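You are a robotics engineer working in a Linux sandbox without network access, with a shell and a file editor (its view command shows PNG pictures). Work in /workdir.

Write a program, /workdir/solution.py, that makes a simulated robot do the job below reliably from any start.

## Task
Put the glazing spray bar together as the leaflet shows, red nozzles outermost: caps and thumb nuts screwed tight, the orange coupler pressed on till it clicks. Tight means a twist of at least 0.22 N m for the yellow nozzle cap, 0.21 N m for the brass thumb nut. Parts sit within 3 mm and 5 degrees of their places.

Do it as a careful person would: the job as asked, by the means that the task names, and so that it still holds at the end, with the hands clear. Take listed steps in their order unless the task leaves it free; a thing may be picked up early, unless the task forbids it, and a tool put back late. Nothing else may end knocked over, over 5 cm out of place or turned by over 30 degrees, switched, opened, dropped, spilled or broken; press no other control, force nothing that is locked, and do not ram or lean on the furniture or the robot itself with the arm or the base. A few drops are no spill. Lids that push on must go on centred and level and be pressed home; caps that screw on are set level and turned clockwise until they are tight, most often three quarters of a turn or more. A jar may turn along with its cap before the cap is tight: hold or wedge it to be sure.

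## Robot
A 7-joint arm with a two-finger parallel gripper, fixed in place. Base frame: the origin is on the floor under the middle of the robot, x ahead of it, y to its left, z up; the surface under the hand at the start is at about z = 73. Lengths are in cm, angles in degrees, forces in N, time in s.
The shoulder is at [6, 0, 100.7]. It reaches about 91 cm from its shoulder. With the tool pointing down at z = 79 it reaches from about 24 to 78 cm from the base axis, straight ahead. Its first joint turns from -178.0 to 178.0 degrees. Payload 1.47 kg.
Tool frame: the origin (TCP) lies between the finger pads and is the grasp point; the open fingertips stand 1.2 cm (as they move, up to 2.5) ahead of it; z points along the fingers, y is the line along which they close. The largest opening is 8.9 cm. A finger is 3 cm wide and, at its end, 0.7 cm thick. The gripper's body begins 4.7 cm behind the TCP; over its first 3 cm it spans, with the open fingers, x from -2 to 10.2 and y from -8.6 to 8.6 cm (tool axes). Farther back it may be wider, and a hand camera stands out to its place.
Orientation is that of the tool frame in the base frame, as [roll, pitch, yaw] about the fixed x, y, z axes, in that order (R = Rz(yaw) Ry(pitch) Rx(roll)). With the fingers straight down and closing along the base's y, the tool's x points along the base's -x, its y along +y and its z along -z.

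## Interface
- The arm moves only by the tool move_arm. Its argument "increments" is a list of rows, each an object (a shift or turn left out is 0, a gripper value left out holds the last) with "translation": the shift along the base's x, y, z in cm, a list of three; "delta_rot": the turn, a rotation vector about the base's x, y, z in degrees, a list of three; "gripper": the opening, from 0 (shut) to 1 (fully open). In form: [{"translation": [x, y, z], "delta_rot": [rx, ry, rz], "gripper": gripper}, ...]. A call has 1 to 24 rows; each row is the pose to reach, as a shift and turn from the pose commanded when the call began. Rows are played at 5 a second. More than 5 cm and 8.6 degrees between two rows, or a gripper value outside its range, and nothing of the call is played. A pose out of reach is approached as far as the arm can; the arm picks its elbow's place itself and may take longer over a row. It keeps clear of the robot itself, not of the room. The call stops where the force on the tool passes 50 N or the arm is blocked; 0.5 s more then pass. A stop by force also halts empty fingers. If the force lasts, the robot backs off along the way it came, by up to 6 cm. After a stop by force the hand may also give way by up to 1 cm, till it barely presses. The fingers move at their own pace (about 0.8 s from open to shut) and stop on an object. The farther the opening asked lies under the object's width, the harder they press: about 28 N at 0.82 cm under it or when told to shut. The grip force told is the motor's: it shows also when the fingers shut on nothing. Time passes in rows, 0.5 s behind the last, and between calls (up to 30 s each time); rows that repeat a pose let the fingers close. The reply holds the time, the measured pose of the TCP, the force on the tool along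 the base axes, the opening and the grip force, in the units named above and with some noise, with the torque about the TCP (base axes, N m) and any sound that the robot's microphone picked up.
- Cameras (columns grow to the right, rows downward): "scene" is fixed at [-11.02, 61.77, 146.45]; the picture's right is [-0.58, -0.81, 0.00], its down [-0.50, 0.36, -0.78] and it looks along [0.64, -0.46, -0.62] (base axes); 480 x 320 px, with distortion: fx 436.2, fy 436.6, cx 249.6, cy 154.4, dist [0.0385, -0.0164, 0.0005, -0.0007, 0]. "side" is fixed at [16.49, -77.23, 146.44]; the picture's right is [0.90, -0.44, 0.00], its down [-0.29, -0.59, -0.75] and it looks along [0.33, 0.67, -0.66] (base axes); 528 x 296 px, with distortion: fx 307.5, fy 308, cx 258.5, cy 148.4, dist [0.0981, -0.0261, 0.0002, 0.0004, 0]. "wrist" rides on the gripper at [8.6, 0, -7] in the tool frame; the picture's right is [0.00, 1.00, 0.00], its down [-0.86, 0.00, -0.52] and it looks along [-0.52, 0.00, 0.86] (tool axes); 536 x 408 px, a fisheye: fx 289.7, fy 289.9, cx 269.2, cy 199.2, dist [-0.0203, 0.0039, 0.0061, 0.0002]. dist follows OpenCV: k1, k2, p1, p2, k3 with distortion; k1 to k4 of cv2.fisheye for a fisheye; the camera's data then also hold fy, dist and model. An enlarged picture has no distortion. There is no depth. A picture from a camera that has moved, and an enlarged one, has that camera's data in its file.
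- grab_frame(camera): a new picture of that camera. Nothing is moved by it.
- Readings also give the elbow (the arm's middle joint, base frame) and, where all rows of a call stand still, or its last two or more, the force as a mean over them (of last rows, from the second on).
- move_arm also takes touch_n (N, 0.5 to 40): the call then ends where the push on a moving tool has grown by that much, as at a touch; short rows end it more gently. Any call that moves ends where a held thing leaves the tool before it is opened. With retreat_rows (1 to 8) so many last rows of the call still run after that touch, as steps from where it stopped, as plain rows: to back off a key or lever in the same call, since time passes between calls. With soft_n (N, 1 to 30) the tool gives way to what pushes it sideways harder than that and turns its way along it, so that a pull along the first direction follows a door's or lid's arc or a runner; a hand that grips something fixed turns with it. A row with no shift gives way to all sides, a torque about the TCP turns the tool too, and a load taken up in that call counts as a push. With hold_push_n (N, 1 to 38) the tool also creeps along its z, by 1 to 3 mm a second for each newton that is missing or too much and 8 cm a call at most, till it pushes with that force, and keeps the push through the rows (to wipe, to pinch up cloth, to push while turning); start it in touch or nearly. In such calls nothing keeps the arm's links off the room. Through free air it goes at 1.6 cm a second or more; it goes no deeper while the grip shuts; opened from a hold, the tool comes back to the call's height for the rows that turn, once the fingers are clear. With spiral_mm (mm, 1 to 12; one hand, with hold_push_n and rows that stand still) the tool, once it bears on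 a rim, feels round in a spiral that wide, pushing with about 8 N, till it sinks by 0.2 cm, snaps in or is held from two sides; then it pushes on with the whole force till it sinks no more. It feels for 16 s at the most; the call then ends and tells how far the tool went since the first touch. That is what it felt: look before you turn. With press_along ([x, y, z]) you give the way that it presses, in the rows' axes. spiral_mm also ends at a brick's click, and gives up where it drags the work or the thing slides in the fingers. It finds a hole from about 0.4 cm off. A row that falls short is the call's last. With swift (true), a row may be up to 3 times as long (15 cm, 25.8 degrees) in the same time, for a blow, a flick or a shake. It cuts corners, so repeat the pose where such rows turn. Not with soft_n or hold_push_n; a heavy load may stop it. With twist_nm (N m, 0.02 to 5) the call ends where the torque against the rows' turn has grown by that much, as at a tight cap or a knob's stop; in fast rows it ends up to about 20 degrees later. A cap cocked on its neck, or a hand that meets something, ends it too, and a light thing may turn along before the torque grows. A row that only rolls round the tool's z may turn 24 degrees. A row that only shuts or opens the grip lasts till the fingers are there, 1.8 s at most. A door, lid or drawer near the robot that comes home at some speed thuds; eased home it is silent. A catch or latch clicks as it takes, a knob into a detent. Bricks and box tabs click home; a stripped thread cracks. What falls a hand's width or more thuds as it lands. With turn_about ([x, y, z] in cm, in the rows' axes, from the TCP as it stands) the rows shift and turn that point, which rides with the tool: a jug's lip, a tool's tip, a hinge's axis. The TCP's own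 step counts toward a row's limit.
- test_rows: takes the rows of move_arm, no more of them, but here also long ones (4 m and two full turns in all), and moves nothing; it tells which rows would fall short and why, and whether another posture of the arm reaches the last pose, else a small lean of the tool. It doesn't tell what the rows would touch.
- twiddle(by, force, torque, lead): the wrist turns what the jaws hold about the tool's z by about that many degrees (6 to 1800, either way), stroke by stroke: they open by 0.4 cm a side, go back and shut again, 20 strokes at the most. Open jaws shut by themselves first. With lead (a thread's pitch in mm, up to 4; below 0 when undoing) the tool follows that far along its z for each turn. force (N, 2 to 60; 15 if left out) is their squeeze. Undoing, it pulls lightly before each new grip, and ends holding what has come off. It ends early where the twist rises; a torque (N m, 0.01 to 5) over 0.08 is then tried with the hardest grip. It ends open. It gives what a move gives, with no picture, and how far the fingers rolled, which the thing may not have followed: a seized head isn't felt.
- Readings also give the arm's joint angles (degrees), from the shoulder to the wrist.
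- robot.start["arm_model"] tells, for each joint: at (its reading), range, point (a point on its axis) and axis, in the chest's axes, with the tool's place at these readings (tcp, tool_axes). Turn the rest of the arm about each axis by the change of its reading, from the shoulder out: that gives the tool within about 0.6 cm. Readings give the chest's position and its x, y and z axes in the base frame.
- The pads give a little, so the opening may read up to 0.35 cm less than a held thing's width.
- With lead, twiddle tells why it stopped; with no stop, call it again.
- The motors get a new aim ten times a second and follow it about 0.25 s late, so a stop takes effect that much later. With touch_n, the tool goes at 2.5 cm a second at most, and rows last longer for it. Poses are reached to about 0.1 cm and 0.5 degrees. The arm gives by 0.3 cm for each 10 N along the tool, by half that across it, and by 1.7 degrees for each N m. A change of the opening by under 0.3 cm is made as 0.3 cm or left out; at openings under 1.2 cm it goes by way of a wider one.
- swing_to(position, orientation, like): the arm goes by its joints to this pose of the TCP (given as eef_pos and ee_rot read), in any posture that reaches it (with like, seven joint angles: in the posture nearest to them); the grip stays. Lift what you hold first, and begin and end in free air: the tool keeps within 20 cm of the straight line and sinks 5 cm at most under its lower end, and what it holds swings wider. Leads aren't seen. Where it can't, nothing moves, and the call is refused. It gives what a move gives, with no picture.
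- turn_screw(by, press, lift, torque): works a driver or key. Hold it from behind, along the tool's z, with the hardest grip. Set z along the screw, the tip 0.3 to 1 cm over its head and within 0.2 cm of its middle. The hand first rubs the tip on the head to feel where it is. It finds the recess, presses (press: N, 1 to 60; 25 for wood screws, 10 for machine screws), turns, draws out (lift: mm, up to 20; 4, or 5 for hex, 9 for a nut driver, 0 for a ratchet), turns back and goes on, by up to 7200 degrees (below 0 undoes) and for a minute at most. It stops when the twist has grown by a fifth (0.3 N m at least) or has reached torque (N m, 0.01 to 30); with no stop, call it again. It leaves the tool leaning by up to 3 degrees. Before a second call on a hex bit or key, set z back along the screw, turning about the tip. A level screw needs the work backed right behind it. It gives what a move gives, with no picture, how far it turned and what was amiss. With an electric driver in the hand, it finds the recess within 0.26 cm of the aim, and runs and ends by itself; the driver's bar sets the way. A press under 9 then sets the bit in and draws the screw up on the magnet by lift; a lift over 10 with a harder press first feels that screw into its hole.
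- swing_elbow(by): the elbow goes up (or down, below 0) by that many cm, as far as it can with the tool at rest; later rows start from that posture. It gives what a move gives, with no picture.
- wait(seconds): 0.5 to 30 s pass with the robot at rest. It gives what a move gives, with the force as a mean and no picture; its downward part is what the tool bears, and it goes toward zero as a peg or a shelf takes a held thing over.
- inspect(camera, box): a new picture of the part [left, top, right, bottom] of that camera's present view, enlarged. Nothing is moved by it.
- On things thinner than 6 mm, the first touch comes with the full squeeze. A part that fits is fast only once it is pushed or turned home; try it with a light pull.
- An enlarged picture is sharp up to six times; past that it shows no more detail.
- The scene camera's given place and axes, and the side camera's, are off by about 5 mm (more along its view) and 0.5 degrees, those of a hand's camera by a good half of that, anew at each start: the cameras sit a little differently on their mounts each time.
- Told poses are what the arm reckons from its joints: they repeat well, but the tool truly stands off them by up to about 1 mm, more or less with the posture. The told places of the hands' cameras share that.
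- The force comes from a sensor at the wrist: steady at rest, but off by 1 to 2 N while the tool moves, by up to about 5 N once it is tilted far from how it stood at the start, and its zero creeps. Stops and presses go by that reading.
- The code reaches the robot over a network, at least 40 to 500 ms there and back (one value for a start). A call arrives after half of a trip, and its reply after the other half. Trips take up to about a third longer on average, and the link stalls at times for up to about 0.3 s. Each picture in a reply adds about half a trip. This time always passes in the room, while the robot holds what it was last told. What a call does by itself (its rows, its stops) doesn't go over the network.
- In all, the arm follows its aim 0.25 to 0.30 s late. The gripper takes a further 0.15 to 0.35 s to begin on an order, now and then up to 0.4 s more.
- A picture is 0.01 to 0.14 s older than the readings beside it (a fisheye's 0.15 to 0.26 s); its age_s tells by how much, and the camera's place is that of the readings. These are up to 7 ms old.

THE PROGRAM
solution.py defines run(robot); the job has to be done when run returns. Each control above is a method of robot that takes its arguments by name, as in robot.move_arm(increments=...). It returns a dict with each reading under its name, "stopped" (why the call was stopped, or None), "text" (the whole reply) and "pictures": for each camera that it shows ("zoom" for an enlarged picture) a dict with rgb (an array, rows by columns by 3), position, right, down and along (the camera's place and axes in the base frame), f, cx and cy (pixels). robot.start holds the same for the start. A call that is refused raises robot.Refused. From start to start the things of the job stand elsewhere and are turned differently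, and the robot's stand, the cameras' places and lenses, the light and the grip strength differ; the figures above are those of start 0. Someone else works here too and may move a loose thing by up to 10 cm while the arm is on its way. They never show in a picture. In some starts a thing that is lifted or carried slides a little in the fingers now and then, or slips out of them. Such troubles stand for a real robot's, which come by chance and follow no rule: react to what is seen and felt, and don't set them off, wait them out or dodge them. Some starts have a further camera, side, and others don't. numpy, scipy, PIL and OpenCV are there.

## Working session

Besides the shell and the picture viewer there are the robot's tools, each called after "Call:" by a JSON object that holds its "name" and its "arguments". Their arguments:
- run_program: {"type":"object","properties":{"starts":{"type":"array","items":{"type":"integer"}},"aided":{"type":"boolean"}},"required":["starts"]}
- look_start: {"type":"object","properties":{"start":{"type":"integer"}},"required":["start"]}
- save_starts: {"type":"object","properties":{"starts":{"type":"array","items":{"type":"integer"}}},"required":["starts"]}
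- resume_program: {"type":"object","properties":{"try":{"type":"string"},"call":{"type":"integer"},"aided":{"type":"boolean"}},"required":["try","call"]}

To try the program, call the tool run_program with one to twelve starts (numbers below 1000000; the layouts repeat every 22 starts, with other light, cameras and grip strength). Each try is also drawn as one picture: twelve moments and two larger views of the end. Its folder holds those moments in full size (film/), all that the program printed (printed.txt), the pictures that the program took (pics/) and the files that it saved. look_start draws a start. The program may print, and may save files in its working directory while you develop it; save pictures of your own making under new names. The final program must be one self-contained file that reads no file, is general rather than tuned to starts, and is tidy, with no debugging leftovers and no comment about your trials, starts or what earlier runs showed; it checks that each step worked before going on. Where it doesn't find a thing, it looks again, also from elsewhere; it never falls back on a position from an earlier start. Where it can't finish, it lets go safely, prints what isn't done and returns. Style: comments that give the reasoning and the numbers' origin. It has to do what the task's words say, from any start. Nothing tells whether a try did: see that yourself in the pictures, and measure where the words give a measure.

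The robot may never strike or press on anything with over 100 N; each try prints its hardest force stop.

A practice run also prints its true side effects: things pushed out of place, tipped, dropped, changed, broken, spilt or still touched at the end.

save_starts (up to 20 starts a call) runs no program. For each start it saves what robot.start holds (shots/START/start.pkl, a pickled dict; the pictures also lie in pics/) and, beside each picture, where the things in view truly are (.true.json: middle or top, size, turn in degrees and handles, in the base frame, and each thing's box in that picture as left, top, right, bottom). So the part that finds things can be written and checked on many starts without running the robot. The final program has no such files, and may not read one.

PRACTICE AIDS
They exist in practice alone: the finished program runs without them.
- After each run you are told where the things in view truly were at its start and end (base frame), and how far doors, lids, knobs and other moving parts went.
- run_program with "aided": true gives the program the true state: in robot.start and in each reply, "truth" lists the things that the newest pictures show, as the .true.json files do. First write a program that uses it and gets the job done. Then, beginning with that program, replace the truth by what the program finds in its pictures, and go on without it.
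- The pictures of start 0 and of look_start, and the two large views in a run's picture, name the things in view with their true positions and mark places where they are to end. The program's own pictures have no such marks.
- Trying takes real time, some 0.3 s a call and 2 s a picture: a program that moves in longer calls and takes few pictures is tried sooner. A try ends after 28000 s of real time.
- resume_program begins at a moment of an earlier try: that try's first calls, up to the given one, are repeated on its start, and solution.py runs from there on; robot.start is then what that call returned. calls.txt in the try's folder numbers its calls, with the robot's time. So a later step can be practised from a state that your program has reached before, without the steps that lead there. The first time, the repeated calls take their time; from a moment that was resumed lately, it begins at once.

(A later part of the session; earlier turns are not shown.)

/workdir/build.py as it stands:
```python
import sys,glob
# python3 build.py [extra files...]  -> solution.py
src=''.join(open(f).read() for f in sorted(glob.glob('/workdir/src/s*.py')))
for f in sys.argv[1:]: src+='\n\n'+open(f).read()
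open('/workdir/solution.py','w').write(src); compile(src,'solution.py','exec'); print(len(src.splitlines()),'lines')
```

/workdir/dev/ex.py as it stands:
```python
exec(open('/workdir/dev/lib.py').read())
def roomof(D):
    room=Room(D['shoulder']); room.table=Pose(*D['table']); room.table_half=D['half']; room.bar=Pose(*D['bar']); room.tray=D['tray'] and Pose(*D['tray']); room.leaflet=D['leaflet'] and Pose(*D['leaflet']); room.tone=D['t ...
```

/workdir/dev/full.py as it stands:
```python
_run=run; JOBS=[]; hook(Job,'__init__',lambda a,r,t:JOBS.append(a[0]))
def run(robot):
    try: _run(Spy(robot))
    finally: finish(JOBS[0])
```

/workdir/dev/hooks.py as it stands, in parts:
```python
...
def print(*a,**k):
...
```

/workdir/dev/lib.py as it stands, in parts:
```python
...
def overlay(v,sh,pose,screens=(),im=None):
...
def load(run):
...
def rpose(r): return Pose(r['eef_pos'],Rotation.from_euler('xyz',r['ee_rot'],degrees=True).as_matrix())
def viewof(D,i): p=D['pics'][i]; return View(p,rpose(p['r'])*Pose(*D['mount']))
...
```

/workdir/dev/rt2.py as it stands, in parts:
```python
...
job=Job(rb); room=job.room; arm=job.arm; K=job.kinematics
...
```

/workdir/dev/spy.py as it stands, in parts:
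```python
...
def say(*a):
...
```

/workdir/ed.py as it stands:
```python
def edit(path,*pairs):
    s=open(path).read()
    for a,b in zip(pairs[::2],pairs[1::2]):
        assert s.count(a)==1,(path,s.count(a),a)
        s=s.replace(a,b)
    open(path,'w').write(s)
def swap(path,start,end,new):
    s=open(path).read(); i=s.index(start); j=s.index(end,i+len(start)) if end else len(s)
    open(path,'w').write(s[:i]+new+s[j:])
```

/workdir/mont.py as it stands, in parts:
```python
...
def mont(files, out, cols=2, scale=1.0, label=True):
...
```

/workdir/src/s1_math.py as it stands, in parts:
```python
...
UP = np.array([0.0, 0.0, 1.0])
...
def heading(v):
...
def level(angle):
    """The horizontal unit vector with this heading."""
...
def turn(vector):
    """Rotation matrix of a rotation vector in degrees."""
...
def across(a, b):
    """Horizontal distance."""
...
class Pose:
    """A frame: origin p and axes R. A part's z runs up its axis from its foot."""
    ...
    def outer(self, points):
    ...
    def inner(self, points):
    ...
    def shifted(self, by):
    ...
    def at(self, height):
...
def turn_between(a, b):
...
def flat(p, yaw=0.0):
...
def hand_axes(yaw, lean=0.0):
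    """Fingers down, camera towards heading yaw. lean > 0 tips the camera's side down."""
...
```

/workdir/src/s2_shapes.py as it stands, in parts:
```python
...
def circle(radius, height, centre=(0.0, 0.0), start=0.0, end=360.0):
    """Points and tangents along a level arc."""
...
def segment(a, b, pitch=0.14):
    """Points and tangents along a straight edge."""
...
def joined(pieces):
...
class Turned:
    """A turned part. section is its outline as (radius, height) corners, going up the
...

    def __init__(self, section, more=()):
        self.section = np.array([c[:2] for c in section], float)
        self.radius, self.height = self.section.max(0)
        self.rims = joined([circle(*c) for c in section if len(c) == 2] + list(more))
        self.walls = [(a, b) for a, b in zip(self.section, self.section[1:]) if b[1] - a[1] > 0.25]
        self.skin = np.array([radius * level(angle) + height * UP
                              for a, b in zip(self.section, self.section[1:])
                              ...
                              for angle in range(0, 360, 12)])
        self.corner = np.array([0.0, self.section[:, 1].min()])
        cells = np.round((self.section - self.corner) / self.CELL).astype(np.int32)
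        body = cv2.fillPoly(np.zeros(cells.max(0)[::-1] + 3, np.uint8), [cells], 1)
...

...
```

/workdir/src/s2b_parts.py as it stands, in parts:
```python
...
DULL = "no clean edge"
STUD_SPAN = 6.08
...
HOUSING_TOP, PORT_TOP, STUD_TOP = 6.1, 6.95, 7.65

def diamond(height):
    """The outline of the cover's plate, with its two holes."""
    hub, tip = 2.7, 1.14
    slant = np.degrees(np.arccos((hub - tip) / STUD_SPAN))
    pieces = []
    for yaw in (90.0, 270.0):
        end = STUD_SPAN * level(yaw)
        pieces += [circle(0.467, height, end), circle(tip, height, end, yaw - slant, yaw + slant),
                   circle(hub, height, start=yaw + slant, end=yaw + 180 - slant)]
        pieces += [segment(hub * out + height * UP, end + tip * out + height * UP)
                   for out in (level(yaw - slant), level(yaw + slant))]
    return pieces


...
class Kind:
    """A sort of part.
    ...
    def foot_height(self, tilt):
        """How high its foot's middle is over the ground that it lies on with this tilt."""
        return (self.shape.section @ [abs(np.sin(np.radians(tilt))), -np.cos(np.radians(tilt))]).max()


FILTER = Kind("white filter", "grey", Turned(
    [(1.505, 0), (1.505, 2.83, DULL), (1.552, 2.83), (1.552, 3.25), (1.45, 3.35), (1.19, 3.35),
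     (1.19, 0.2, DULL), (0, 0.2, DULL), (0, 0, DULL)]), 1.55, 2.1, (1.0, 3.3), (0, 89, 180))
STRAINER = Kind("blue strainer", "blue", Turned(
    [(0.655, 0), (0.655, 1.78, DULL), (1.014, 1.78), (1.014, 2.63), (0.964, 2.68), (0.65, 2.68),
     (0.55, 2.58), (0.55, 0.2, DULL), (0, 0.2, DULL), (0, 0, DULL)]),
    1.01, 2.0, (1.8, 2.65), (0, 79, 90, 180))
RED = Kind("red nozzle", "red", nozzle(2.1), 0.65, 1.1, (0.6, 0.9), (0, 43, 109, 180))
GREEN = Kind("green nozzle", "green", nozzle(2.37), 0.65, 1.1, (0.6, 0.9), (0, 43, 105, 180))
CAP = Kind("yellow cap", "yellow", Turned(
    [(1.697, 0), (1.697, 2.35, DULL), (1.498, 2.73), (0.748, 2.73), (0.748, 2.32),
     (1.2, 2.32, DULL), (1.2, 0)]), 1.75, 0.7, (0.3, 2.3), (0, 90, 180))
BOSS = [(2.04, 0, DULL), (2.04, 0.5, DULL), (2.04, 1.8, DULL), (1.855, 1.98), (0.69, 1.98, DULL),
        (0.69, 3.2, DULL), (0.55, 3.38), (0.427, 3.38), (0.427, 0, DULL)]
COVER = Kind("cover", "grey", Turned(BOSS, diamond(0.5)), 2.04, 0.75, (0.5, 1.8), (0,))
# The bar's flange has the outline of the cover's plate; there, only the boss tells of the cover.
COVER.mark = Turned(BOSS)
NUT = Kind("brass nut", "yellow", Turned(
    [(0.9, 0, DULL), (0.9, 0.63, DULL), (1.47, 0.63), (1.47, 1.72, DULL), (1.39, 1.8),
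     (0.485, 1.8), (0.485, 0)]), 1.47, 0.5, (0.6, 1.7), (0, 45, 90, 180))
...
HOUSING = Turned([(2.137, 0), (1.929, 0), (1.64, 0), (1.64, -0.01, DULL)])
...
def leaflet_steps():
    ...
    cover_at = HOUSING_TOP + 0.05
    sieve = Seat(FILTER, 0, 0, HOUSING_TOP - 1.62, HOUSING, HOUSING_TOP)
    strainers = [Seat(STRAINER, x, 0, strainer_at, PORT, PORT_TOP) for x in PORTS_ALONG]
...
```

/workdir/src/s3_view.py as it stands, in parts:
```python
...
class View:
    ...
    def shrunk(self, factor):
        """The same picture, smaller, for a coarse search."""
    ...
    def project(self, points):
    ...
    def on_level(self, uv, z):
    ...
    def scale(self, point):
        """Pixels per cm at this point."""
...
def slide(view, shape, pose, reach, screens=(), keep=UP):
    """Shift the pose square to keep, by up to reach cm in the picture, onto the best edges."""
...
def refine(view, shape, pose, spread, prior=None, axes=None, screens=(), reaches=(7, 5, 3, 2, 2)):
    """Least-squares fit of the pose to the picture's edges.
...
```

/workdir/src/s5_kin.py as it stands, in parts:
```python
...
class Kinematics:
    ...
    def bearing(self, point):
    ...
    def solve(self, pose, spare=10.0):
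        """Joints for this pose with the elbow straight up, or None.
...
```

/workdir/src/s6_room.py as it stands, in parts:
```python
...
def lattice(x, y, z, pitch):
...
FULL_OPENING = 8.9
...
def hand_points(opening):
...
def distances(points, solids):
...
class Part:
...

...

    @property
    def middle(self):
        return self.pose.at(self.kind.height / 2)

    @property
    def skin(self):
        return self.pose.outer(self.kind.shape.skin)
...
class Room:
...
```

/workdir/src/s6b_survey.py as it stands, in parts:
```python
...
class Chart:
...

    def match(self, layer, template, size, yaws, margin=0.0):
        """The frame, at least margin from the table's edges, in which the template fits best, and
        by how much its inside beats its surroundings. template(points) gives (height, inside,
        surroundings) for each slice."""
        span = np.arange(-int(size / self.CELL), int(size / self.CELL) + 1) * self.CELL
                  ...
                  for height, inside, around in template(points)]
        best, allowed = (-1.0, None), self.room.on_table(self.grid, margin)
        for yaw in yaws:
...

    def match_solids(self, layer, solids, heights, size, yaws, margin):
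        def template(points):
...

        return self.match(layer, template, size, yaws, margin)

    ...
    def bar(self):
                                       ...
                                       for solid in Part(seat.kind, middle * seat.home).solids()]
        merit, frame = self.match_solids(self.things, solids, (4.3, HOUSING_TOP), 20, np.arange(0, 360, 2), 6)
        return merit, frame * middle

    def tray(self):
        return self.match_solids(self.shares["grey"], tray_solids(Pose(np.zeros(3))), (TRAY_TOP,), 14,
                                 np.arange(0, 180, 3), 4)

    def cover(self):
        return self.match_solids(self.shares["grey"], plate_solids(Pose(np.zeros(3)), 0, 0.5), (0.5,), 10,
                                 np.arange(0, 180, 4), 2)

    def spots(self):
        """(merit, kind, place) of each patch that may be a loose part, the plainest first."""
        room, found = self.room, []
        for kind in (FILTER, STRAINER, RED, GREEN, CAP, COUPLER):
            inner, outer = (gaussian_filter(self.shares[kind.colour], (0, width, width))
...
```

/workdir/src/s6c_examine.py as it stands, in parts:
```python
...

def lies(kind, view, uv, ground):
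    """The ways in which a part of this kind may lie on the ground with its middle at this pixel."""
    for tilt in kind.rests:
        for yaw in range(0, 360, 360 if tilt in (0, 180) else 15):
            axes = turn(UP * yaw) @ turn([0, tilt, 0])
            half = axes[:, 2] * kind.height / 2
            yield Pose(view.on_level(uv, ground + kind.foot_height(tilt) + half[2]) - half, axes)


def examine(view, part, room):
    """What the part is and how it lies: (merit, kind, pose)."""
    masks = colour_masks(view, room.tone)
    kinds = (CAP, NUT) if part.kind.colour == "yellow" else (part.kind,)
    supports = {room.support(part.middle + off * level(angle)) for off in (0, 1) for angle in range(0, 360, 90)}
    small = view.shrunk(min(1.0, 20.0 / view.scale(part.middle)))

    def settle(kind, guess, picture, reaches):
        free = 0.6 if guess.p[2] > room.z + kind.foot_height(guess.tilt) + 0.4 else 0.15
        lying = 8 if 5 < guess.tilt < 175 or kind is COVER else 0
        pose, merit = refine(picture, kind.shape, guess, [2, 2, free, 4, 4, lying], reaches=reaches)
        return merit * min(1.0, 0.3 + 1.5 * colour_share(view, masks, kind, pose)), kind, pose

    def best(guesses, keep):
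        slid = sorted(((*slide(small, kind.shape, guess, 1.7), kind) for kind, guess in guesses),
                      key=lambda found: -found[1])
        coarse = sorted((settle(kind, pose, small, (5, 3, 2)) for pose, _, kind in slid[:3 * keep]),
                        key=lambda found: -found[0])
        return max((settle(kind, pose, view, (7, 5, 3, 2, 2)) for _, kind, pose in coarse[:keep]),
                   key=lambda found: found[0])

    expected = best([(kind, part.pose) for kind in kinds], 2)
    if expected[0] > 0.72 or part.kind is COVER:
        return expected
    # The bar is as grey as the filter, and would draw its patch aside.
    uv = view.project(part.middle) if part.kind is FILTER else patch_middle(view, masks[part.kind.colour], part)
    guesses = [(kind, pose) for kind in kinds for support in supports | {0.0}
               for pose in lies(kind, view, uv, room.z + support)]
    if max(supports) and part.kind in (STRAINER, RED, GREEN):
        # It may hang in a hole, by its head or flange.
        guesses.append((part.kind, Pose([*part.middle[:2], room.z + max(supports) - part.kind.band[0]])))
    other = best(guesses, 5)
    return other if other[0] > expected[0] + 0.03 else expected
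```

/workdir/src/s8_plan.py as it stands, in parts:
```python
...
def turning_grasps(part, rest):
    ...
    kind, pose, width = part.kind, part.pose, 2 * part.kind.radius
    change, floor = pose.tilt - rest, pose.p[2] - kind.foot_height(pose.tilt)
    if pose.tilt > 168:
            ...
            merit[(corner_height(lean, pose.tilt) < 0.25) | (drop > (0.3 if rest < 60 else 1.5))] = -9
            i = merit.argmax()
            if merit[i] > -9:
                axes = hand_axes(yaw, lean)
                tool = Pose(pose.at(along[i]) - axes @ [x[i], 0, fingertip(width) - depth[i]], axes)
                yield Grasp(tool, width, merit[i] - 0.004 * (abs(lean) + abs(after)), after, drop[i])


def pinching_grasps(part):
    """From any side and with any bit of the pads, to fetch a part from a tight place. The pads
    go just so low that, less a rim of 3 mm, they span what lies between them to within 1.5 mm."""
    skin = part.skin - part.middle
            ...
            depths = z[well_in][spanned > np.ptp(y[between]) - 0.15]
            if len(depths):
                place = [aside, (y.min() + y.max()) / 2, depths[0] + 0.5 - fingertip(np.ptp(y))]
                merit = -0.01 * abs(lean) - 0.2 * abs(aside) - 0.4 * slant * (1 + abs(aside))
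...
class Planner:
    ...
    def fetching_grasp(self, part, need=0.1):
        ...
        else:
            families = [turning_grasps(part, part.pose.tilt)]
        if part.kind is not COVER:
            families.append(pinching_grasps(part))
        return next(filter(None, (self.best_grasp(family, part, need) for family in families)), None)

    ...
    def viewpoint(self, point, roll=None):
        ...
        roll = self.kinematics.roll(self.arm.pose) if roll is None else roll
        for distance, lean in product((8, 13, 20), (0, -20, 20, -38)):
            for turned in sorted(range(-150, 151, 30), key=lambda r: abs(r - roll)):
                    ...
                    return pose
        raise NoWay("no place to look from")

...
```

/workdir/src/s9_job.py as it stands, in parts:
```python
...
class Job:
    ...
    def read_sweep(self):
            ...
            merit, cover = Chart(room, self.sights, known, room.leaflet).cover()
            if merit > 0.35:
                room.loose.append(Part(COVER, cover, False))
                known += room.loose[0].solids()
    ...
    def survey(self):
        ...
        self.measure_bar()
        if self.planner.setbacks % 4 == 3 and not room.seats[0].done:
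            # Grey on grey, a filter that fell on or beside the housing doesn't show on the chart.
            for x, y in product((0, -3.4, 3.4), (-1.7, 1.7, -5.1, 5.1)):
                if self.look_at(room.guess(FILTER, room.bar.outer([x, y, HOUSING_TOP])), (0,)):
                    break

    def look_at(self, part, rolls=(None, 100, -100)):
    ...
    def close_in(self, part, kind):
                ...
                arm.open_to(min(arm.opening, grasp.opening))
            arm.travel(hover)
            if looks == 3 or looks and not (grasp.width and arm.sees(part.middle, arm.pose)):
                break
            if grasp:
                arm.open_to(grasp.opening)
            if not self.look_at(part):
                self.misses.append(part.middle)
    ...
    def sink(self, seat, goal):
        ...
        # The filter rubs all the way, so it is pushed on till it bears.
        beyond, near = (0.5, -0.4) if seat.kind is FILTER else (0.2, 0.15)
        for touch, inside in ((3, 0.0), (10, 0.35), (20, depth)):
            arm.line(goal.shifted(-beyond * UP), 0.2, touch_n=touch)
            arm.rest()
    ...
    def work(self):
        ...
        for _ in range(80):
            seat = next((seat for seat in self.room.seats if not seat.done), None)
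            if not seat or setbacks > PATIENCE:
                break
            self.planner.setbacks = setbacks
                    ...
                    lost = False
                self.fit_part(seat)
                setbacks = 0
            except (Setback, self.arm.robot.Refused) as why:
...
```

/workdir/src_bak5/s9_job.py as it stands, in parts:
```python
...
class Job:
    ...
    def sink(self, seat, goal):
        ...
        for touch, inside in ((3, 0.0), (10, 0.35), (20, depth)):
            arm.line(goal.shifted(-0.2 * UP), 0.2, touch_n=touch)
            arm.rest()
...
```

```bash
cd /workdir && python3 - <<'EOF'
from ed import *
edit('src/s2b_parts.py',
'''def diamond(height):
    """The outline of the cover's plate, with its two holes."""
    hub, tip = 2.7, 1.14
    slant = np.degrees(np.arccos((hub - tip) / STUD_SPAN))
    pieces = []
    for yaw in (90.0, 270.0):
        end = STUD_SPAN * level(yaw)
        pieces += [circle(0.467, height, end), circle(tip, height, end, yaw - slant, yaw + slant),
                   circle(hub, height, start=yaw + slant, end=yaw + 180 - slant)]
        pieces += [segment(hub * out + height * UP, end + tip * out + height * UP)
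                   for out in (level(yaw - slant), level(yaw + slant))]
    return pieces
''',
'''class Plated(Turned):
    """A turned part on a diamond plate, which runs from a round hub out to two round tips."""

    HUB, TIP, THICK = 2.7, 1.14, 0.5
    SLANT = np.degrees(np.arccos((HUB - TIP) / STUD_SPAN))

    def __init__(self, section):
        super().__init__(section)
        self.hull = np.vstack([self.hull, [(self.HUB, 0), (self.HUB, self.THICK)]])
        pieces = []
        for yaw in (90.0, 270.0):
            end, sides = STUD_SPAN * level(yaw), (yaw - self.SLANT, yaw + self.SLANT)
            pieces += [circle(0.467, 0, end), circle(self.TIP, 0, end, *sides),
                       circle(self.HUB, 0, start=sides[1], end=sides[0] + 180)]
            pieces += [segment(self.HUB * level(side), end + self.TIP * level(side)) for side in sides]
        self.plate = joined(pieces)

    def edges(self, eye):
        points, tangents = self.plate
        return joined([super().edges(eye), (points + self.THICK * UP * (eye[2] > 0), tangents)])

    def hides(self, points, eye):
        """From below, the plate hides most of what stands on it."""
        share = points[:, 2:] / np.maximum(points[:, 2:] - eye[2], 1e-9)
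        behind = np.abs(points + share * (eye - points)) @ level(90 - self.SLANT) < self.HUB
        return super().hides(points, eye) | behind & (points[:, 2] > 0) & (eye[2] < 0)
''',
'''        return (self.shape.section @ [''','''        return (self.shape.hull @ [''',
'''    [(1.505, 0), (1.505, 2.83, DULL), (1.552, 2.83), (1.552, 3.25), (1.45, 3.35), (1.19, 3.35),
     (1.19, 0.2, DULL), (0, 0.2, DULL), (0, 0, DULL)]), 1.55, 2.1, (1.0, 3.3), (0, 89, 180))''',
'''    [(1.38, 0), (1.505, 0.11), (1.505, 2.87, DULL), (1.552, 2.87), (1.552, 3.29), (1.45, 3.39),
     (1.19, 3.39), (1.19, 0.2, DULL), (0, 0.2, DULL), (0, 0, DULL)]),
    1.55, 2.1, (1.0, 3.3), (0, 89, 180))''',
'''COVER = Kind("cover", "grey", Turned(BOSS, diamond(0.5)), 2.04, 0.75, (0.5, 1.8), (0,))
''','''# The cover rests at 45 degrees only against something; let go so in the open, it falls flat.
COVER = Kind("cover", "grey", Plated(BOSS), 2.04, 0.75, (0.5, 1.8), (0, 45, 116, 133))
''',
'HOUSING_TOP - 1.62, HOUSING','HOUSING_TOP - 1.92, HOUSING')
edit('src/s2_shapes.py',
'def __init__(self, section, more=()):\n        self.section = np.array([c[:2] for c in section], float)\n        self.radius, self.height = self.section.max(0)\n        self.rims = joined([circle(*c) for c in section if len(c) == 2] + list(more))\n        self.walls = [(a, b) for a, b in zip(self.section, self.section[1:]) if b[1] - a[1] > 0.25]\n',
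'def __init__(self, section):\n        self.hull = np.array([c[:2] for c in section], float)\n        self.radius, self.height = self.hull.max(0)\n        self.rims = joined([circle(*c) for c in section if len(c) == 2])\n        self.walls = [(a, b) for a, b in zip(self.hull, self.hull[1:]) if b[1] - a[1] > 0.25]\n',
'zip(self.section, self.section[1:])\n                              for radius','zip(self.hull, self.hull[1:])\n                              for radius',
'self.section[:, 1].min()','self.hull[:, 1].min()','(self.section - self.corner)','(self.hull - self.corner)')
swap('src/s6c_examine.py','def lies(kind','def examine(','''def lies(kind, view, uv, ground):
    """The ways in which a part of this kind may lie on the ground with its middle at this pixel."""
    for tilt in kind.rests:
        # Only the cover isn't round. On edge, it lies on one of its slanting sides.
        spins = (0,) if kind is not COVER else (-15, 15) if tilt else range(0, 180, 12)
        for yaw, spin in product(range(0, 360, 360 if tilt in (0, 180) else 15), spins):
            axes = turn(UP * yaw) @ turn([0, tilt, 0]) @ turn(UP * spin)
            half = axes[:, 2] * kind.height / 2
            yield Pose(view.on_level(uv, ground + kind.foot_height(tilt) + half[2]) - half, axes)


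''')
swap('src/s6c_examine.py','def examine(',None,'''def examine(view, part, room):
    """What the part is and how it lies: (merit, kind, pose)."""
    masks, big = colour_masks(view, room.tone), part.kind is COVER
    kinds = (CAP, NUT) if part.kind.colour == "yellow" else (part.kind,)
    supports = {room.support(part.middle + off * level(angle)) for off in (0, 1) for angle in range(0, 360, 90)}
    small = view.shrunk(min(1.0, (9.0 if big else 20.0) / view.scale(part.middle)))

    def settle(kind, guess, picture, reaches):
        free = 0.6 if guess.p[2] > room.z + kind.foot_height(guess.tilt) + 0.4 else 0.15
        lying = 8 if 5 < guess.tilt < 175 or big else 0
        pose, merit = refine(picture, kind.shape, guess, [2, 2, free, 4, 4, lying], reaches=reaches)
        # The bar's own flange looks like the cover's plate.
        if big and distances(pose.at(0.25)[None], room.low_solids()) < 0:
            merit = 0.0
        return merit * min(1.0, 0.3 + 1.5 * colour_share(view, masks, kind, pose)), kind, pose

    def best(guesses, keep):
        slid = sorted(((*slide(small, kind.shape, guess, 3.5 if big else 1.7), kind) for kind, guess in guesses),
                      key=lambda found: -found[1])
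        coarse = sorted((settle(kind, pose, small, (8, 8, 5, 5, 3, 2) if big else (5, 3, 2))
                         for pose, _, kind in slid[:3 * keep]), key=lambda found: -found[0])
        return max((settle(kind, pose, view, (7, 5, 3, 2, 2)) for _, kind, pose in coarse[:keep]),
                   key=lambda found: found[0])

    expected = best([(kind, part.pose) for kind in kinds], 2)
    if expected[0] > 0.72:
        return expected
    uv = view.project(part.middle)
    # The bar is grey too, and would draw a grey patch aside.
    if part.kind.colour != "grey":
        uv = patch_middle(view, masks[part.kind.colour], part)
    # The cover may have come down on other parts, or on the studs.
    supports |= {0.0, max(supports) + 1.8} if big else {0.0}
    guesses = [(kind, pose) for kind in kinds for support in supports for pose in lies(kind, view, uv, room.z + support)]
    if max(supports) and part.kind in (STRAINER, RED, GREEN):
        # It may hang in a hole, by its head or flange.
        guesses.append((part.kind, Pose([*part.middle[:2], room.z + max(supports) - part.kind.band[0]])))
    other = best(guesses, 8 if big else 5)
    return other if other[0] > expected[0] + 0.03 else expected
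''')
EOF
grep -n "\.section\|diamond" src/*.py dev/hooks.py; cat > tmp/a.py <<'EOF'
exec(open('/workdir/dev/ex.py').read())
ims=[]
for s in (1,5,6):
    D=load('022_start%d'%s); room=roomof(D); n=0
    for i,p in enumerate(D['pics']):
        if p.get('kind0')=='cover' and p['merit']<0.6 and n<6:
            n+=1; v=viewof(D,i); t=time.time(); m,k,q=examine(v,Part(COVER,Pose(*p['guess']),False),room)
            print(s,i,round(m,2),q.at(1.69).round(1),round(q.tilt),round(heading(q.R[:,1])),round(time.time()-t,1))
            if n<5: ims.append(overlay(v,COVER.shape,q))
mont(ims,'tmp/m.png',4,0.55)
EOF
python3 tmp/a.py
```

```text
src/s2b_parts.py:13:    """A turned part on a diamond plate, which runs from a round hub out to two round tips."""
src/s6_room.py:81:    """The diamond that is both the bar's flange and the cover's plate."""
1 284 0.49 [51.5 -2.2 76.9] 130 71 2.8
1 285 0.3 [49.4 -0.7 74.9] 118 -113 2.7
1 286 0.43 [51.5 -1.6 75. ] 116 66 2.6
1 326 0.67 [51.2 -1.3 75.1] 114 63 2.7
1 327 0.31 [49. -1. 75.] 113 -112 3.0
1 328 0.58 [51.8 -1.7 75.2] 103 65 3.0
5 427 0.36 [ 47.1 -31.5  74.7] 13 147 2.9
5 428 0.51 [ 46.5 -32.6  74.3] 133 -34 2.7
5 429 0.53 [ 47.2 -32.   75.6] 16 148 2.8
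5 443 0.53 [ 46.3 -32.4  74.1] 135 -33 2.7
5 444 0.52 [ 46.5 -32.5  74.3] 134 -34 2.6
5 445 0.4 [ 47.3 -31.4  75. ] 115 144 2.7
6 463 0.36 [ 62.7 -23.9  75. ] 115 -170 2.9
6 464 0.35 [ 60.8 -25.2  74.5] 135 -157 2.7
6 465 0.9 [ 62.3 -25.1  74.8] 135 -169 2.8
6 479 0.85 [ 62.4 -25.1  74.8] 133 -168 2.5
6 480 0.39 [ 62.  -24.   76.4] 131 -154 2.5
6 481 0.9 [ 62.4 -25.1  74.8] 135 -169 2.6
```

View /workdir/tmp/m.png

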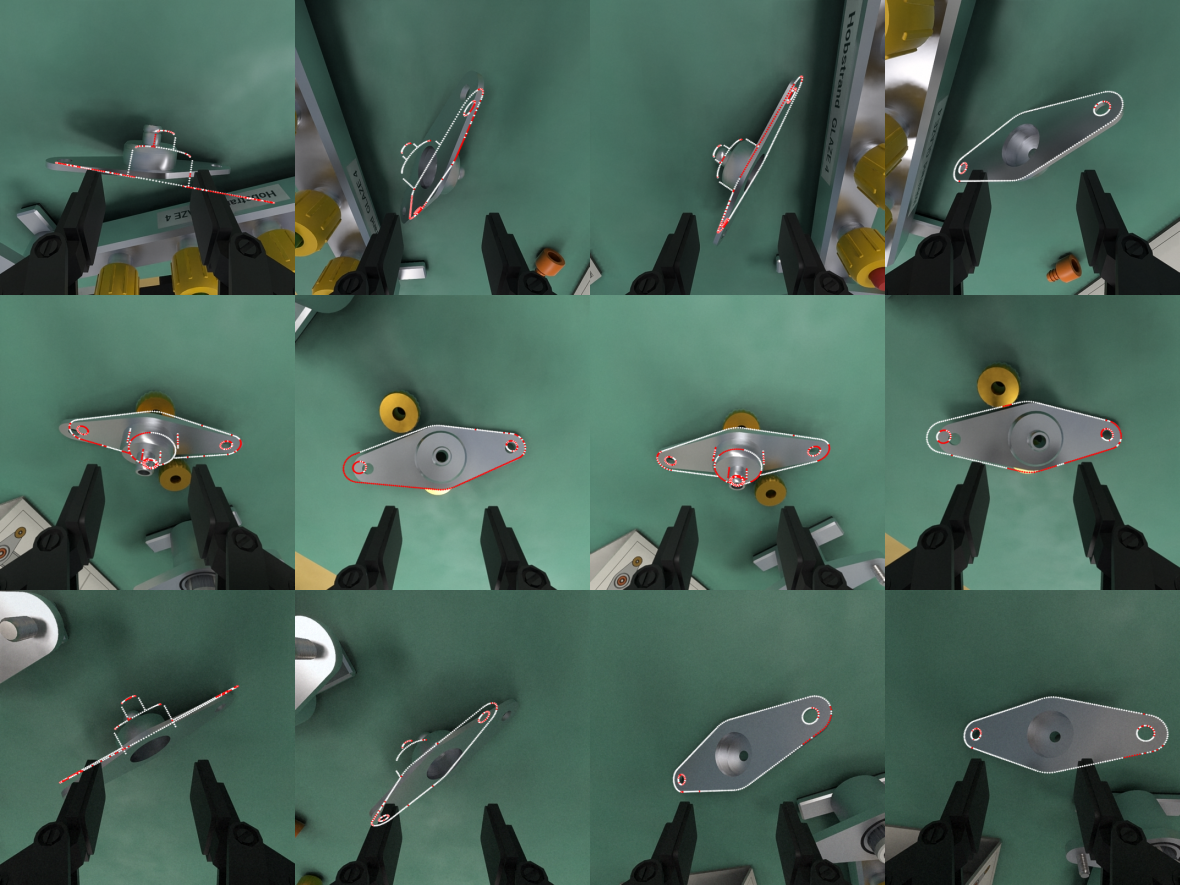

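```bash
cd /workdir && python3 - <<'EOF'
from ed import *
edit('src/s2b_parts.py',
'''        points, tangents = self.plate
        return joined([super().edges(eye), (points + self.THICK * UP * (eye[2] > 0), tangents)])
''','''        points, tangents = self.plate
        if eye[2] < 0:
            return joined([super().edges(eye), self.plate, circle(self.HOLLOW, 0)])
        return joined([super().edges(eye), (points + self.THICK * UP, tangents)])
''','HUB, TIP, THICK = 2.7, 1.14, 0.5','HUB, TIP, THICK, HOLLOW = 2.7, 1.14, 0.5, 1.63',
'''        return super().hides(points, eye) | behind & (points[:, 2] > 0) & (eye[2] < 0)
''','''        hidden = super().hides(points, eye)
        return (hidden | behind) & (points[:, 2] > 0) if eye[2] < 0 else hidden
''')
edit('src/s6c_examine.py',
'''        lying = 8 if 5 < guess.tilt < 175 or big else 0
        pose, merit = refine(picture, kind.shape, guess, [2, 2, free, 4, 4, lying], reaches=reaches)
''','''        spread = [2, 2, free, 12, 12, 12] if big else [2, 2, free, 4, 4, 8 if 5 < guess.tilt < 175 else 0]
        pose, merit = refine(picture, kind.shape, guess, spread, reaches=reaches)
''','''(8, 8, 5, 5, 3, 2) if big else (5, 3, 2))
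                         for pose, _, kind in slid[:3 * keep])''','''(8, 8, 5, 5, 3, 3) * big + (5, 3, 2))
                         for pose, _, kind in slid[:3 * keep])''',
'settle(kind, pose, view, (7, 5, 3, 2, 2))','settle(kind, pose, view, (12, 9, 7) * big + (7, 5, 3, 2, 2))',
'other = best(guesses, 8 if big else 5)','other = best(guesses, 14 if big else 5)')
EOF
python3 tmp/a.py
```

```text
1 284 0.69 [51.4 -1.4 75.2] 113 63 4.4
1 285 0.56 [51.4 -1.4 75. ] 114 63 4.9
1 286 0.43 [51.3 -3.2 75.1] 109 71 4.8
1 326 0.73 [51.3 -1.4 75.1] 113 63 4.7
1 327 0.57 [51.4 -1.4 75. ] 114 63 4.6
1 328 0.52 [51.8 -1.8 75.2] 105 71 4.9
5 427 0.47 [ 47.2 -31.6  74.9] 21 146 4.7
5 428 0.83 [ 47.4 -31.8  75.5] 27 148 4.8
5 429 0.85 [ 47.4 -31.8  75.6] 27 148 4.9
5 443 0.59 [ 47.5 -31.4  76.2] 31 150 4.8
5 444 0.83 [ 47.4 -31.8  75.5] 27 148 0.1
5 445 0.61 [ 47.  -32.2  76.4] 26 150 4.5
6 463 0.35 [ 62.6 -23.9  75. ] 115 -169 4.3
6 464 0.45 [ 62.4 -25.2  74.3] 139 -163 4.8
6 465 0.82 [ 62.3 -25.1  74.8] 134 -169 4.8
6 479 0.78 [ 62.4 -25.1  74.7] 133 -168 4.7
6 480 0.45 [ 62.4 -25.   74.7] 142 -170 4.7
6 481 0.82 [ 62.4 -25.1  74.8] 135 -169 4.3
```

```bash
cd /workdir && python3 - <<'EOF'
from ed import *
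edit('src/s8_plan.py',
'''            i = merit.argmax()
            if merit[i] > -9:
                axes = hand_axes(yaw, lean)
''','''            axes = hand_axes(yaw, lean)
            if kind is COVER:
                # The pads have to stay over its plate.
                ax, _, az = pose.axis @ axes
                merit[(along - PAD_HALF * abs(ax) - x * ax + depth * az < 0.65) | (az > 0)] = -9
            i = merit.argmax()
            if merit[i] > -9:
''','change, floor = pose.tilt - rest, pose.p[2] - kind.foot_height(pose.tilt)','change = pose.tilt - rest')
swap('src/s8_plan.py','        for distance, lean in product((8, 13, 20)','        raise NoWay("no place to look from")','''        # What going farther off and leaning cost, as degrees that the hand's roll is off the wish.
        distances_off, leans = {8: 0, 13: 75, 20: 200}, {0: 0, -20: 60, 20: 90, -38: 100}
        for distance, lean, turned in sorted(product(distances_off, leans, range(-150, 151, 30)), key=lambda way: (
                distances_off[way[0]] + leans[way[1]] + abs(way[2] - roll))):
            axes = hand_axes(bearing + turned, lean)
            pose = Pose(point - axes @ [2, 0, distance], axes)
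            joints = self.kinematics.solve(pose) if self.arm.sees(point, pose) else None
            if joints is not None and self.arm.gap(joints, outline, solids) > 2:
                return pose
''')
EOF
cat > tmp/a.py <<'EOF'
exec(open('/workdir/dev/ex.py').read())
for s in (1,5,6,8):
    D=load('022_start%d'%s); room=roomof(D); P=D['pics']
    for seat in room.seats[:13]: seat.done=True
    idx=[i for i,p in enumerate(P) if p['rgb'].shape[0]==408]; groups=[]
    for i in idx:
        if groups and i==groups[-1][-1]+1: groups[-1].append(i)
        else: groups.append([i])
    known=room.low_solids()+[x for part in room.fitted for x in part.solids()]
    for g in groups[-3:]:
        sights=[(viewof(D,i),rpose(P[i]['r'])) for i in g]
        m,c=Chart(room,sights,known,room.leaflet).cover(); print(s,len(g),round(m,2),c.p.round(1),round(c.yaw))
EOF
python3 tmp/a.py
```

```text
1 8 0.31 [49.8 -1.5 73. ] 159
1 8 0.4 [51.2 -1.1 73. ] 147
1 8 0.32 [50.5 -1.5 73. ] 151
5 8 0.82 [ 47.2 -32.2  73. ] 56
5 8 0.78 [ 46.8 -32.2  73. ] 60
5 8 0.8 [ 47.2 -32.2  73. ] 56
6 8 0.4 [101.3  27.3  73. ] 60
6 8 0.48 [ 62.8 -25.6  73. ] 100
6 8 0.4 [ 64.2 -25.2  73. ] 108
8 8 0.36 [101.   24.2  73.1] 44
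8 8 0.48 [102.4 -11.5  73.1] 144
8 8 0.45 [103.8  25.2  73.1] 172
```

```bash
cd /workdir && python3 - <<'EOF'
from ed import *
edit('src/s6b_survey.py',
'''    def match(self, layer, template, size, yaws, margin=0.0):
        """The frame, at least margin from the table's edges, in which the template fits best, and
        by how much its inside beats its surroundings. template(points) gives (height, inside,
        surroundings) for each slice."""''','''    def match(self, layer, template, size, yaws, allowed=True):
        """The frame, on an allowed cell, in which the template fits best, and by how much its
        inside beats its surroundings. template(points) gives (height, inside, surroundings)
        for each slice."""''',
'best, allowed = (-1.0, None), self.room.on_table(self.grid, margin)','best = -1.0, None',
'def match_solids(self, layer, solids, heights, size, yaws, margin):','def match_solids(self, layer, solids, heights, size, yaws, allowed):',
'return self.match(layer, template, size, yaws, margin)','return self.match(layer, template, size, yaws, allowed)',
'''        merit, frame = self.match_solids(self.things, solids, (4.3, HOUSING_TOP), 20, np.arange(0, 360, 2), 6)
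''','''        merit, frame = self.match_solids(self.things, solids, (4.3, HOUSING_TOP), 20,
                                         np.arange(0, 360, 2), self.room.on_table(self.grid, 6))
''','np.arange(0, 180, 3), 4)','np.arange(0, 180, 3), self.room.on_table(self.grid, 4))',
'''    def cover(self):
        return self.match_solids(self.shares["grey"], plate_solids(Pose(np.zeros(3)), 0, 0.5), (0.5,), 10,
                                 np.arange(0, 180, 4), 2)
''','''    def cover(self):
        """The wall and the leaflet's back are grey too; the cover is sought within the arm's reach."""
        room, cells = self.room, self.grid.reshape(-1, 3)
        allowed = (room.on_table(cells, 2) & (np.linalg.norm(cells - room.shoulder, axis=1) < 95)
                   & (distances(cells + UP, room.tall_solids()) > 0))
        return self.match_solids(self.shares["grey"], plate_solids(Pose(np.zeros(3)), 0, 0.5), (0.5,),
                                 10, np.arange(0, 180, 4), allowed.reshape(self.grid.shape[:2]))
''')
edit('src/s9_job.py',
'''            if merit > 0.35:
                room.loose.append(Part(COVER''','''            # Lying flat it makes 0.8; on its edge, 0.3.
            if merit > 0.25:
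                room.loose.append(Part(COVER''',
'''        if self.planner.setbacks % 4 == 3 and not room.seats[0].done:
            # Grey on grey, a filter that fell on or beside the housing doesn't show on the chart.
            for x, y in product((0, -3.4, 3.4), (-1.7, 1.7, -5.1, 5.1)):
                if self.look_at(room.guess(FILTER, room.bar.outer([x, y, HOUSING_TOP])), (0,)):
                    break
''','''        kind = room.next_seat.kind
        if self.planner.setbacks % 4 == 3 and kind.colour == "grey":
            # Grey on grey, a part that fell on or beside the housing doesn't show on the chart.
            for x, y in product((0, -3.4, 3.4), (-1.7, 1.7, -5.1, 5.1)):
                if self.look_at(room.guess(kind, room.bar.outer([x, y, HOUSING_TOP])), (0,)):
                    break
''',
'''            seat = next((seat for seat in self.room.seats if not seat.done), None)
            if not seat or setbacks > PATIENCE:
''','''            if not self.room.next_seat or setbacks > PATIENCE:
''','self.fit_part(seat)\n                setbacks = 0','self.fit_part(self.room.next_seat)\n                setbacks = 0',
'''            arm.travel(hover)
            if looks == 3''','''            try:
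                arm.travel(hover)
            except NoWay:
                self.planner.failed += [grasp.pose] if grasp else []
                raise
            if looks == 3''',
'''        beyond, near = (0.5, -0.4) if seat.kind is FILTER else (0.2, 0.15)
''','''        near = -0.1 if seat.kind is FILTER else 0.15
''','goal.shifted(-beyond * UP), 0.2, touch_n=touch','goal.shifted(-0.2 * UP), 0.2, touch_n=touch')
edit('src/s6_room.py','''    @property
    def fitted(self):''','''    @property
    def next_seat(self):
        return next((seat for seat in self.seats if not seat.done), None)

    @property
    def fitted(self):''')
EOF
python3 tmp/a.py
cat > tmp/b.py <<'EOF'
exec(open('/workdir/dev/rt2.py').read().split('def one')[0])
def one(seed):
    rng=np.random.default_rng(seed); kind=COVER; tilt=rng.choice([114,134]); room.loose=[]
    while True:
        p=room.table.outer(np.append(rng.uniform(-1,1,2)*(room.table_half-8),0))
        part=Part(kind,Pose(p+UP*kind.foot_height(tilt),turn(UP*rng.uniform(0,360))@turn([0,tilt,0])@turn(UP*rng.choice([-15,15]))))
        if distances(part.pose.outer(lattice((-2,2),(-7,7),(0,3),1)),room.solids()).min()>0 and 35<across(p,room.shoulder)<65: break
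    room.loose=[part]; arm.pose=Pose([50,0,100],hand_axes(0)); arm.joints=K.solve(arm.pose); arm.opening=4
    g=job.planner.gaining_grasp(part); f=not g and job.planner.fetching_grasp(part); d=not g and not f and job.planner.pressing_grasp(part)
    return ('gain' if g else 'fetch' if f else 'drag' if d else 'none'),tilt,g and (round(g.pose.tilt),round(g.lean_after),round(g.merit,2))
if __name__=='__main__':
    with Pool() as P: R=P.map(one,range(120))
    print(sorted(Counter((r[0],int(r[1])) for r in R).items())); print([r[1:] for r in R if r[2]][:8])
EOF
python3 tmp/b.py
```

```text
1 8 0.31 [49.8 -1.5 73. ] 159
1 8 0.4 [51.2 -1.1 73. ] 147
1 8 0.32 [50.5 -1.5 73. ] 151
5 8 0.82 [ 47.2 -32.2  73. ] 56
5 8 0.78 [ 46.8 -32.2  73. ] 60
5 8 0.8 [ 47.2 -32.2  73. ] 56
6 8 0.4 [ 63.2 -25.6  73. ] 104
6 8 0.48 [ 62.8 -25.6  73. ] 100
6 8 0.4 [ 64.2 -25.2  73. ] 108
8 8 0.14 [71.9 -1.7 73.1] 0
8 8 0.33 [70.5 -3.1 73.1] 0
8 8 0.26 [68.1 -5.2 73.1] 0
[(('drag', 114), 12), (('drag', 134), 68), (('fetch', 114), 2), (('gain', 114), 38)]
[(np.int64(114), (152, -41, np.float64(0.42))), (np.int64(114), (152, -41, np.float64(0.42))), (np.int64(114), (152, -41, np.float64(0.42))), (np.int64(114), (152, -41, np.float64(0.42))), (np.int64(114), (152, -41, np.float64(0.42))), (np.int64(114), (152, -41, np.float64(0.42))), (np.int64(114), (152, -41, np.float64(0.42))), (np.int64(114), (152, -41, np.float64(0.42)))]
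```

```bash
cd /workdir && cat > tmp/c.py <<'EOF'
exec(open('/workdir/dev/rt2.py').read().split('def one')[0])
room.leaflet=None
for tilt in (114,134):
  for rest in (45,55,62):
    part=Part(COVER,Pose([50,35,room.z+COVER.foot_height(tilt)],turn(UP*130)@turn([0,tilt,0])@turn(UP*15))); room.loose=[part]; room.tray=None
    G=list(turning_grasps(part,rest))
    print(tilt,rest,[(round(g.pose.tilt),round(g.lean_after),round(g.merit,2),round(g.pose.outer(hand_points(g.opening))[:,2].min()-room.z,2),round(job.planner.leeway(g.pose,hand_points(g.opening),room.solids([part])),1)) for g in G])
EOF
python3 tmp/c.py | sed 's/np.float64//g'
```

```text
114 45 [(152, -41, (0.42), (0.42), 1.2), (130, 19, (-0.08), (0.37), 1.2), (136, 25, (-0.05), (0.4), 1.2), (142, 31, (0.17), (0.41), 1.2)]
114 55 [(152, -31, (0.46), (0.42), 1.2), (130, 9, (-0.04), (0.37), 1.2), (136, 15, (-0.01), (0.4), 1.2), (142, 21, (0.21), (0.41), 1.2), (148, 27, (0.36), (0.46), 1.2)]
114 62 [(152, -24, (0.49), (0.42), 1.2), (130, 2, (-0.01), (0.37), 1.2), (136, 8, (0.02), (0.4), 1.2), (142, 14, (0.24), (0.41), 1.2), (148, 20, (0.39), (0.46), 1.2), (154, 26, (0.62), (0.46), 1.2)]
134 45 []
134 55 []
134 62 []
```

```bash
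cd /workdir && python3 - <<'EOF'
from ed import *
edit('src/s2b_parts.py','''        self.plate = joined(pieces)
''','''        self.plate = joined(pieces)
        self.skin = np.vstack([self.skin, self.plate[0], self.plate[0] + self.THICK * UP])
''','(0, 45, 116, 133))','(0, 55, 114, 134))','rests at 45 degrees','rests at 55 degrees')
edit('src/s8_plan.py','''            if len(depths):
''','''            if len(depths) and np.ptp(y) < FULL_OPENING - 1.5:
''','''            families = [turning_grasps(part, part.pose.tilt)]
        if part.kind is not COVER:
            families.append(pinching_grasps(part))
''','''            families = [turning_grasps(part, part.pose.tilt)]
        families.append(pinching_grasps(part))
''')
EOF
sed -i "s/g and (round(g.pose.tilt),round(g.lean_after),round(g.merit,2))/f and (round(f.pose.tilt),round(f.width,1),round(f.merit,2))/" tmp/b.py; python3 tmp/b.py | sed 's/np.float64//g;s/np.int64//g'
cat > dev/drop2.py <<'EOF'
# recovery test for the grey parts only: filter and cover are let fall several times near the housing
RNG=[None]; COUNT={FILTER:0,COVER:0}; _hover=Job.hover
def hover_(job,seat,rolls):
    arm=job.arm
    if RNG[0] is None: RNG[0]=np.random.default_rng(int(abs(job.room.bar.p[0])*1000)+11)
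    rng=RNG[0]
    if COUNT[seat.kind]<(1 if seat.kind is FILTER else 3):
        COUNT[seat.kind]+=1; job.reset=True
        p=job.room.bar.outer([rng.uniform(-3,8),rng.uniform(-5,5),rng.uniform(12,15)])
        with suppress(NoWay): arm.travel(Pose(p,hand_axes(job.kinematics.bearing(p)+rng.uniform(-90,90),rng.uniform(-12,12))))
        say('TESTDROP',seat.kind.name,job.room.bar.inner(arm.pose.p)); arm.held=None; arm.grip(arm.opening+2); arm.rest()
        raise Setback('test drop')
    _hover(job,seat,rolls)
Job.hover=hover_
_work=Job.work
def work_(job):
    for s in job.room.seats:
        if s.kind not in COUNT: s.done=s.skipped=True
    for _ in range(2):
        _work(job)
        seat=job.room.next_seat
        if not seat: break
        say('GAVE UP',seat.kind.name); print('GAVE UP',seat.kind.name)
        if seat.kind is COVER: break
        seat.done=seat.skipped=True
Job.work=work_
Room.fitted=property(lambda self:[Part(s.kind,self.bar*s.home) for s in self.seats if s.done and self.bar and not hasattr(s,'skipped')])
_mb=Job.measure_bar
def mb_(job):
    sk=[s for s in job.room.seats if hasattr(s,'skipped')]
    for s in sk: s.done=False
    try: _mb(job)
    finally:
        for s in sk: s.done=True
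Job.measure_bar=mb_
_bar=Chart.bar
def bar_(chart):
    sk=[s for s in chart.room.seats if hasattr(s,'skipped')]
    old=[s.done for s in sk]
    for s in sk: s.done=False
    try: return _bar(chart)
    finally:
        for s,o in zip(sk,old): s.done=o
Chart.bar=bar_
EOF
cat > tmp/d.py <<'EOF'
exec(open('/workdir/dev/ex.py').read())
for run in ['022_start%d'%s for s in (0,1,5,6,8,10)]+['018_start%d'%s for s in (2,4,7,9,11)]:
    D=load(run); room=roomof(D); o=[]
    for i,p in enumerate(D['pics']):
        if p.get('kind0')=='cover' and p['merit']>0.6:
            v=viewof(D,i); m,k,q=examine(v,Part(COVER,Pose(*p['guess']),False),room); P=Pose(*p['pose'])
            o.append(f"{p['merit']:.2f}>{m:.2f} d{np.linalg.norm(q.p-P.p):.2f} a{turn_between(q,P):.1f}")
    print(run,o)
EOF
python3 tmp/d.py
```

```text
[(('drag', 114), 2), (('drag', 134), 1), (('fetch', 114), 11), (('fetch', 134), 67), (('gain', 114), 39)]
[((134), (180, (5.5), (-0.39))), ((134), (180, (4.7), (-0.4))), ((134), (180, (4.8), (-0.4))), ((134), (180, (5.9), (-1.12))), ((134), (180, (6.7), (-0.39))), ((114), (154, (4.1), (0.62))), ((134), (180, (7.0), (-0.38))), ((134), (180, (6.7), (-0.38)))]
022_start0 ['0.84>0.84 d0.00 a0.0', '0.86>0.86 d0.00 a0.0']
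022_start1 ['0.86>0.86 d0.00 a0.0']
022_start5 ['0.85>0.85 d0.00 a0.0']
022_start6 ['0.86>0.86 d0.00 a0.0', '0.86>0.86 d0.00 a0.0']
022_start8 ['0.84>0.84 d0.00 a0.0']
022_start10 ['0.84>0.85 d0.00 a0.1', '0.78>0.78 d0.01 a0.1']
018_start2 ['0.86>0.86 d0.00 a0.0']
018_start4 ['0.86>0.86 d0.00 a0.0', '0.86>0.86 d0.00 a0.0']
018_start7 ['0.83>0.82 d0.00 a0.0']
018_start9 ['0.79>0.79 d0.00 a0.0', '0.83>0.83 d0.00 a0.0']
018_start11 ['0.89>0.88 d0.00 a0.0']
```

```bash
cd /workdir && python3 build.py dev/spy.py dev/hooks.py dev/full.py && python3 -c "import solution" && cat sm.py | head -30
```

```text
2154 lines
import sys,glob,re
for d in sorted(glob.glob(f'runs/{sys.argv[1]}*'),key=lambda d:int(d.split('start')[1].split('_')[0])):
    try: L=open(d+'/log.txt').read().split('\n')
    except FileNotFoundError: print(d,'no log'); continue
    g=lambda p:[m for l in L for m in re.findall(p,l)]
    mn=lambda p:min(map(float,g(p)),default=0)
    ch=[eval(x) for x in g(r'CHECK .* True m \S+ (\[.*\])')]
    print(d[5:],'z',g(r'^mount.* z (\S+)')[:1],'done',len(g('CHECK .* True')),'sinks',len(g(' sink short')),'regr',len(g(' put_down')),'minm ex',mn(r' examine .* m (\S+)'),'held',mn(r' held .* m (\S+)'),'chk',mn(r'CHECK .* True m ([\d.]+)'),
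      'maxoff',max([max(map(abs,c[:2])) for c in ch],default=0),max([abs(c[2]) for c in ch],default=0),'turn',[int(x[1:]) for x in g(r'screwed \w+ (-\S+)')],'Tz',max(map(float,g(r'move_arm .* Tz (\S+)')),default=0),'gf',max(map(float,g(r' gf (\S+)'))),'heard',sorted(set(g(r'heard: (.*)'))),'noway',len(g(' noway')))
```

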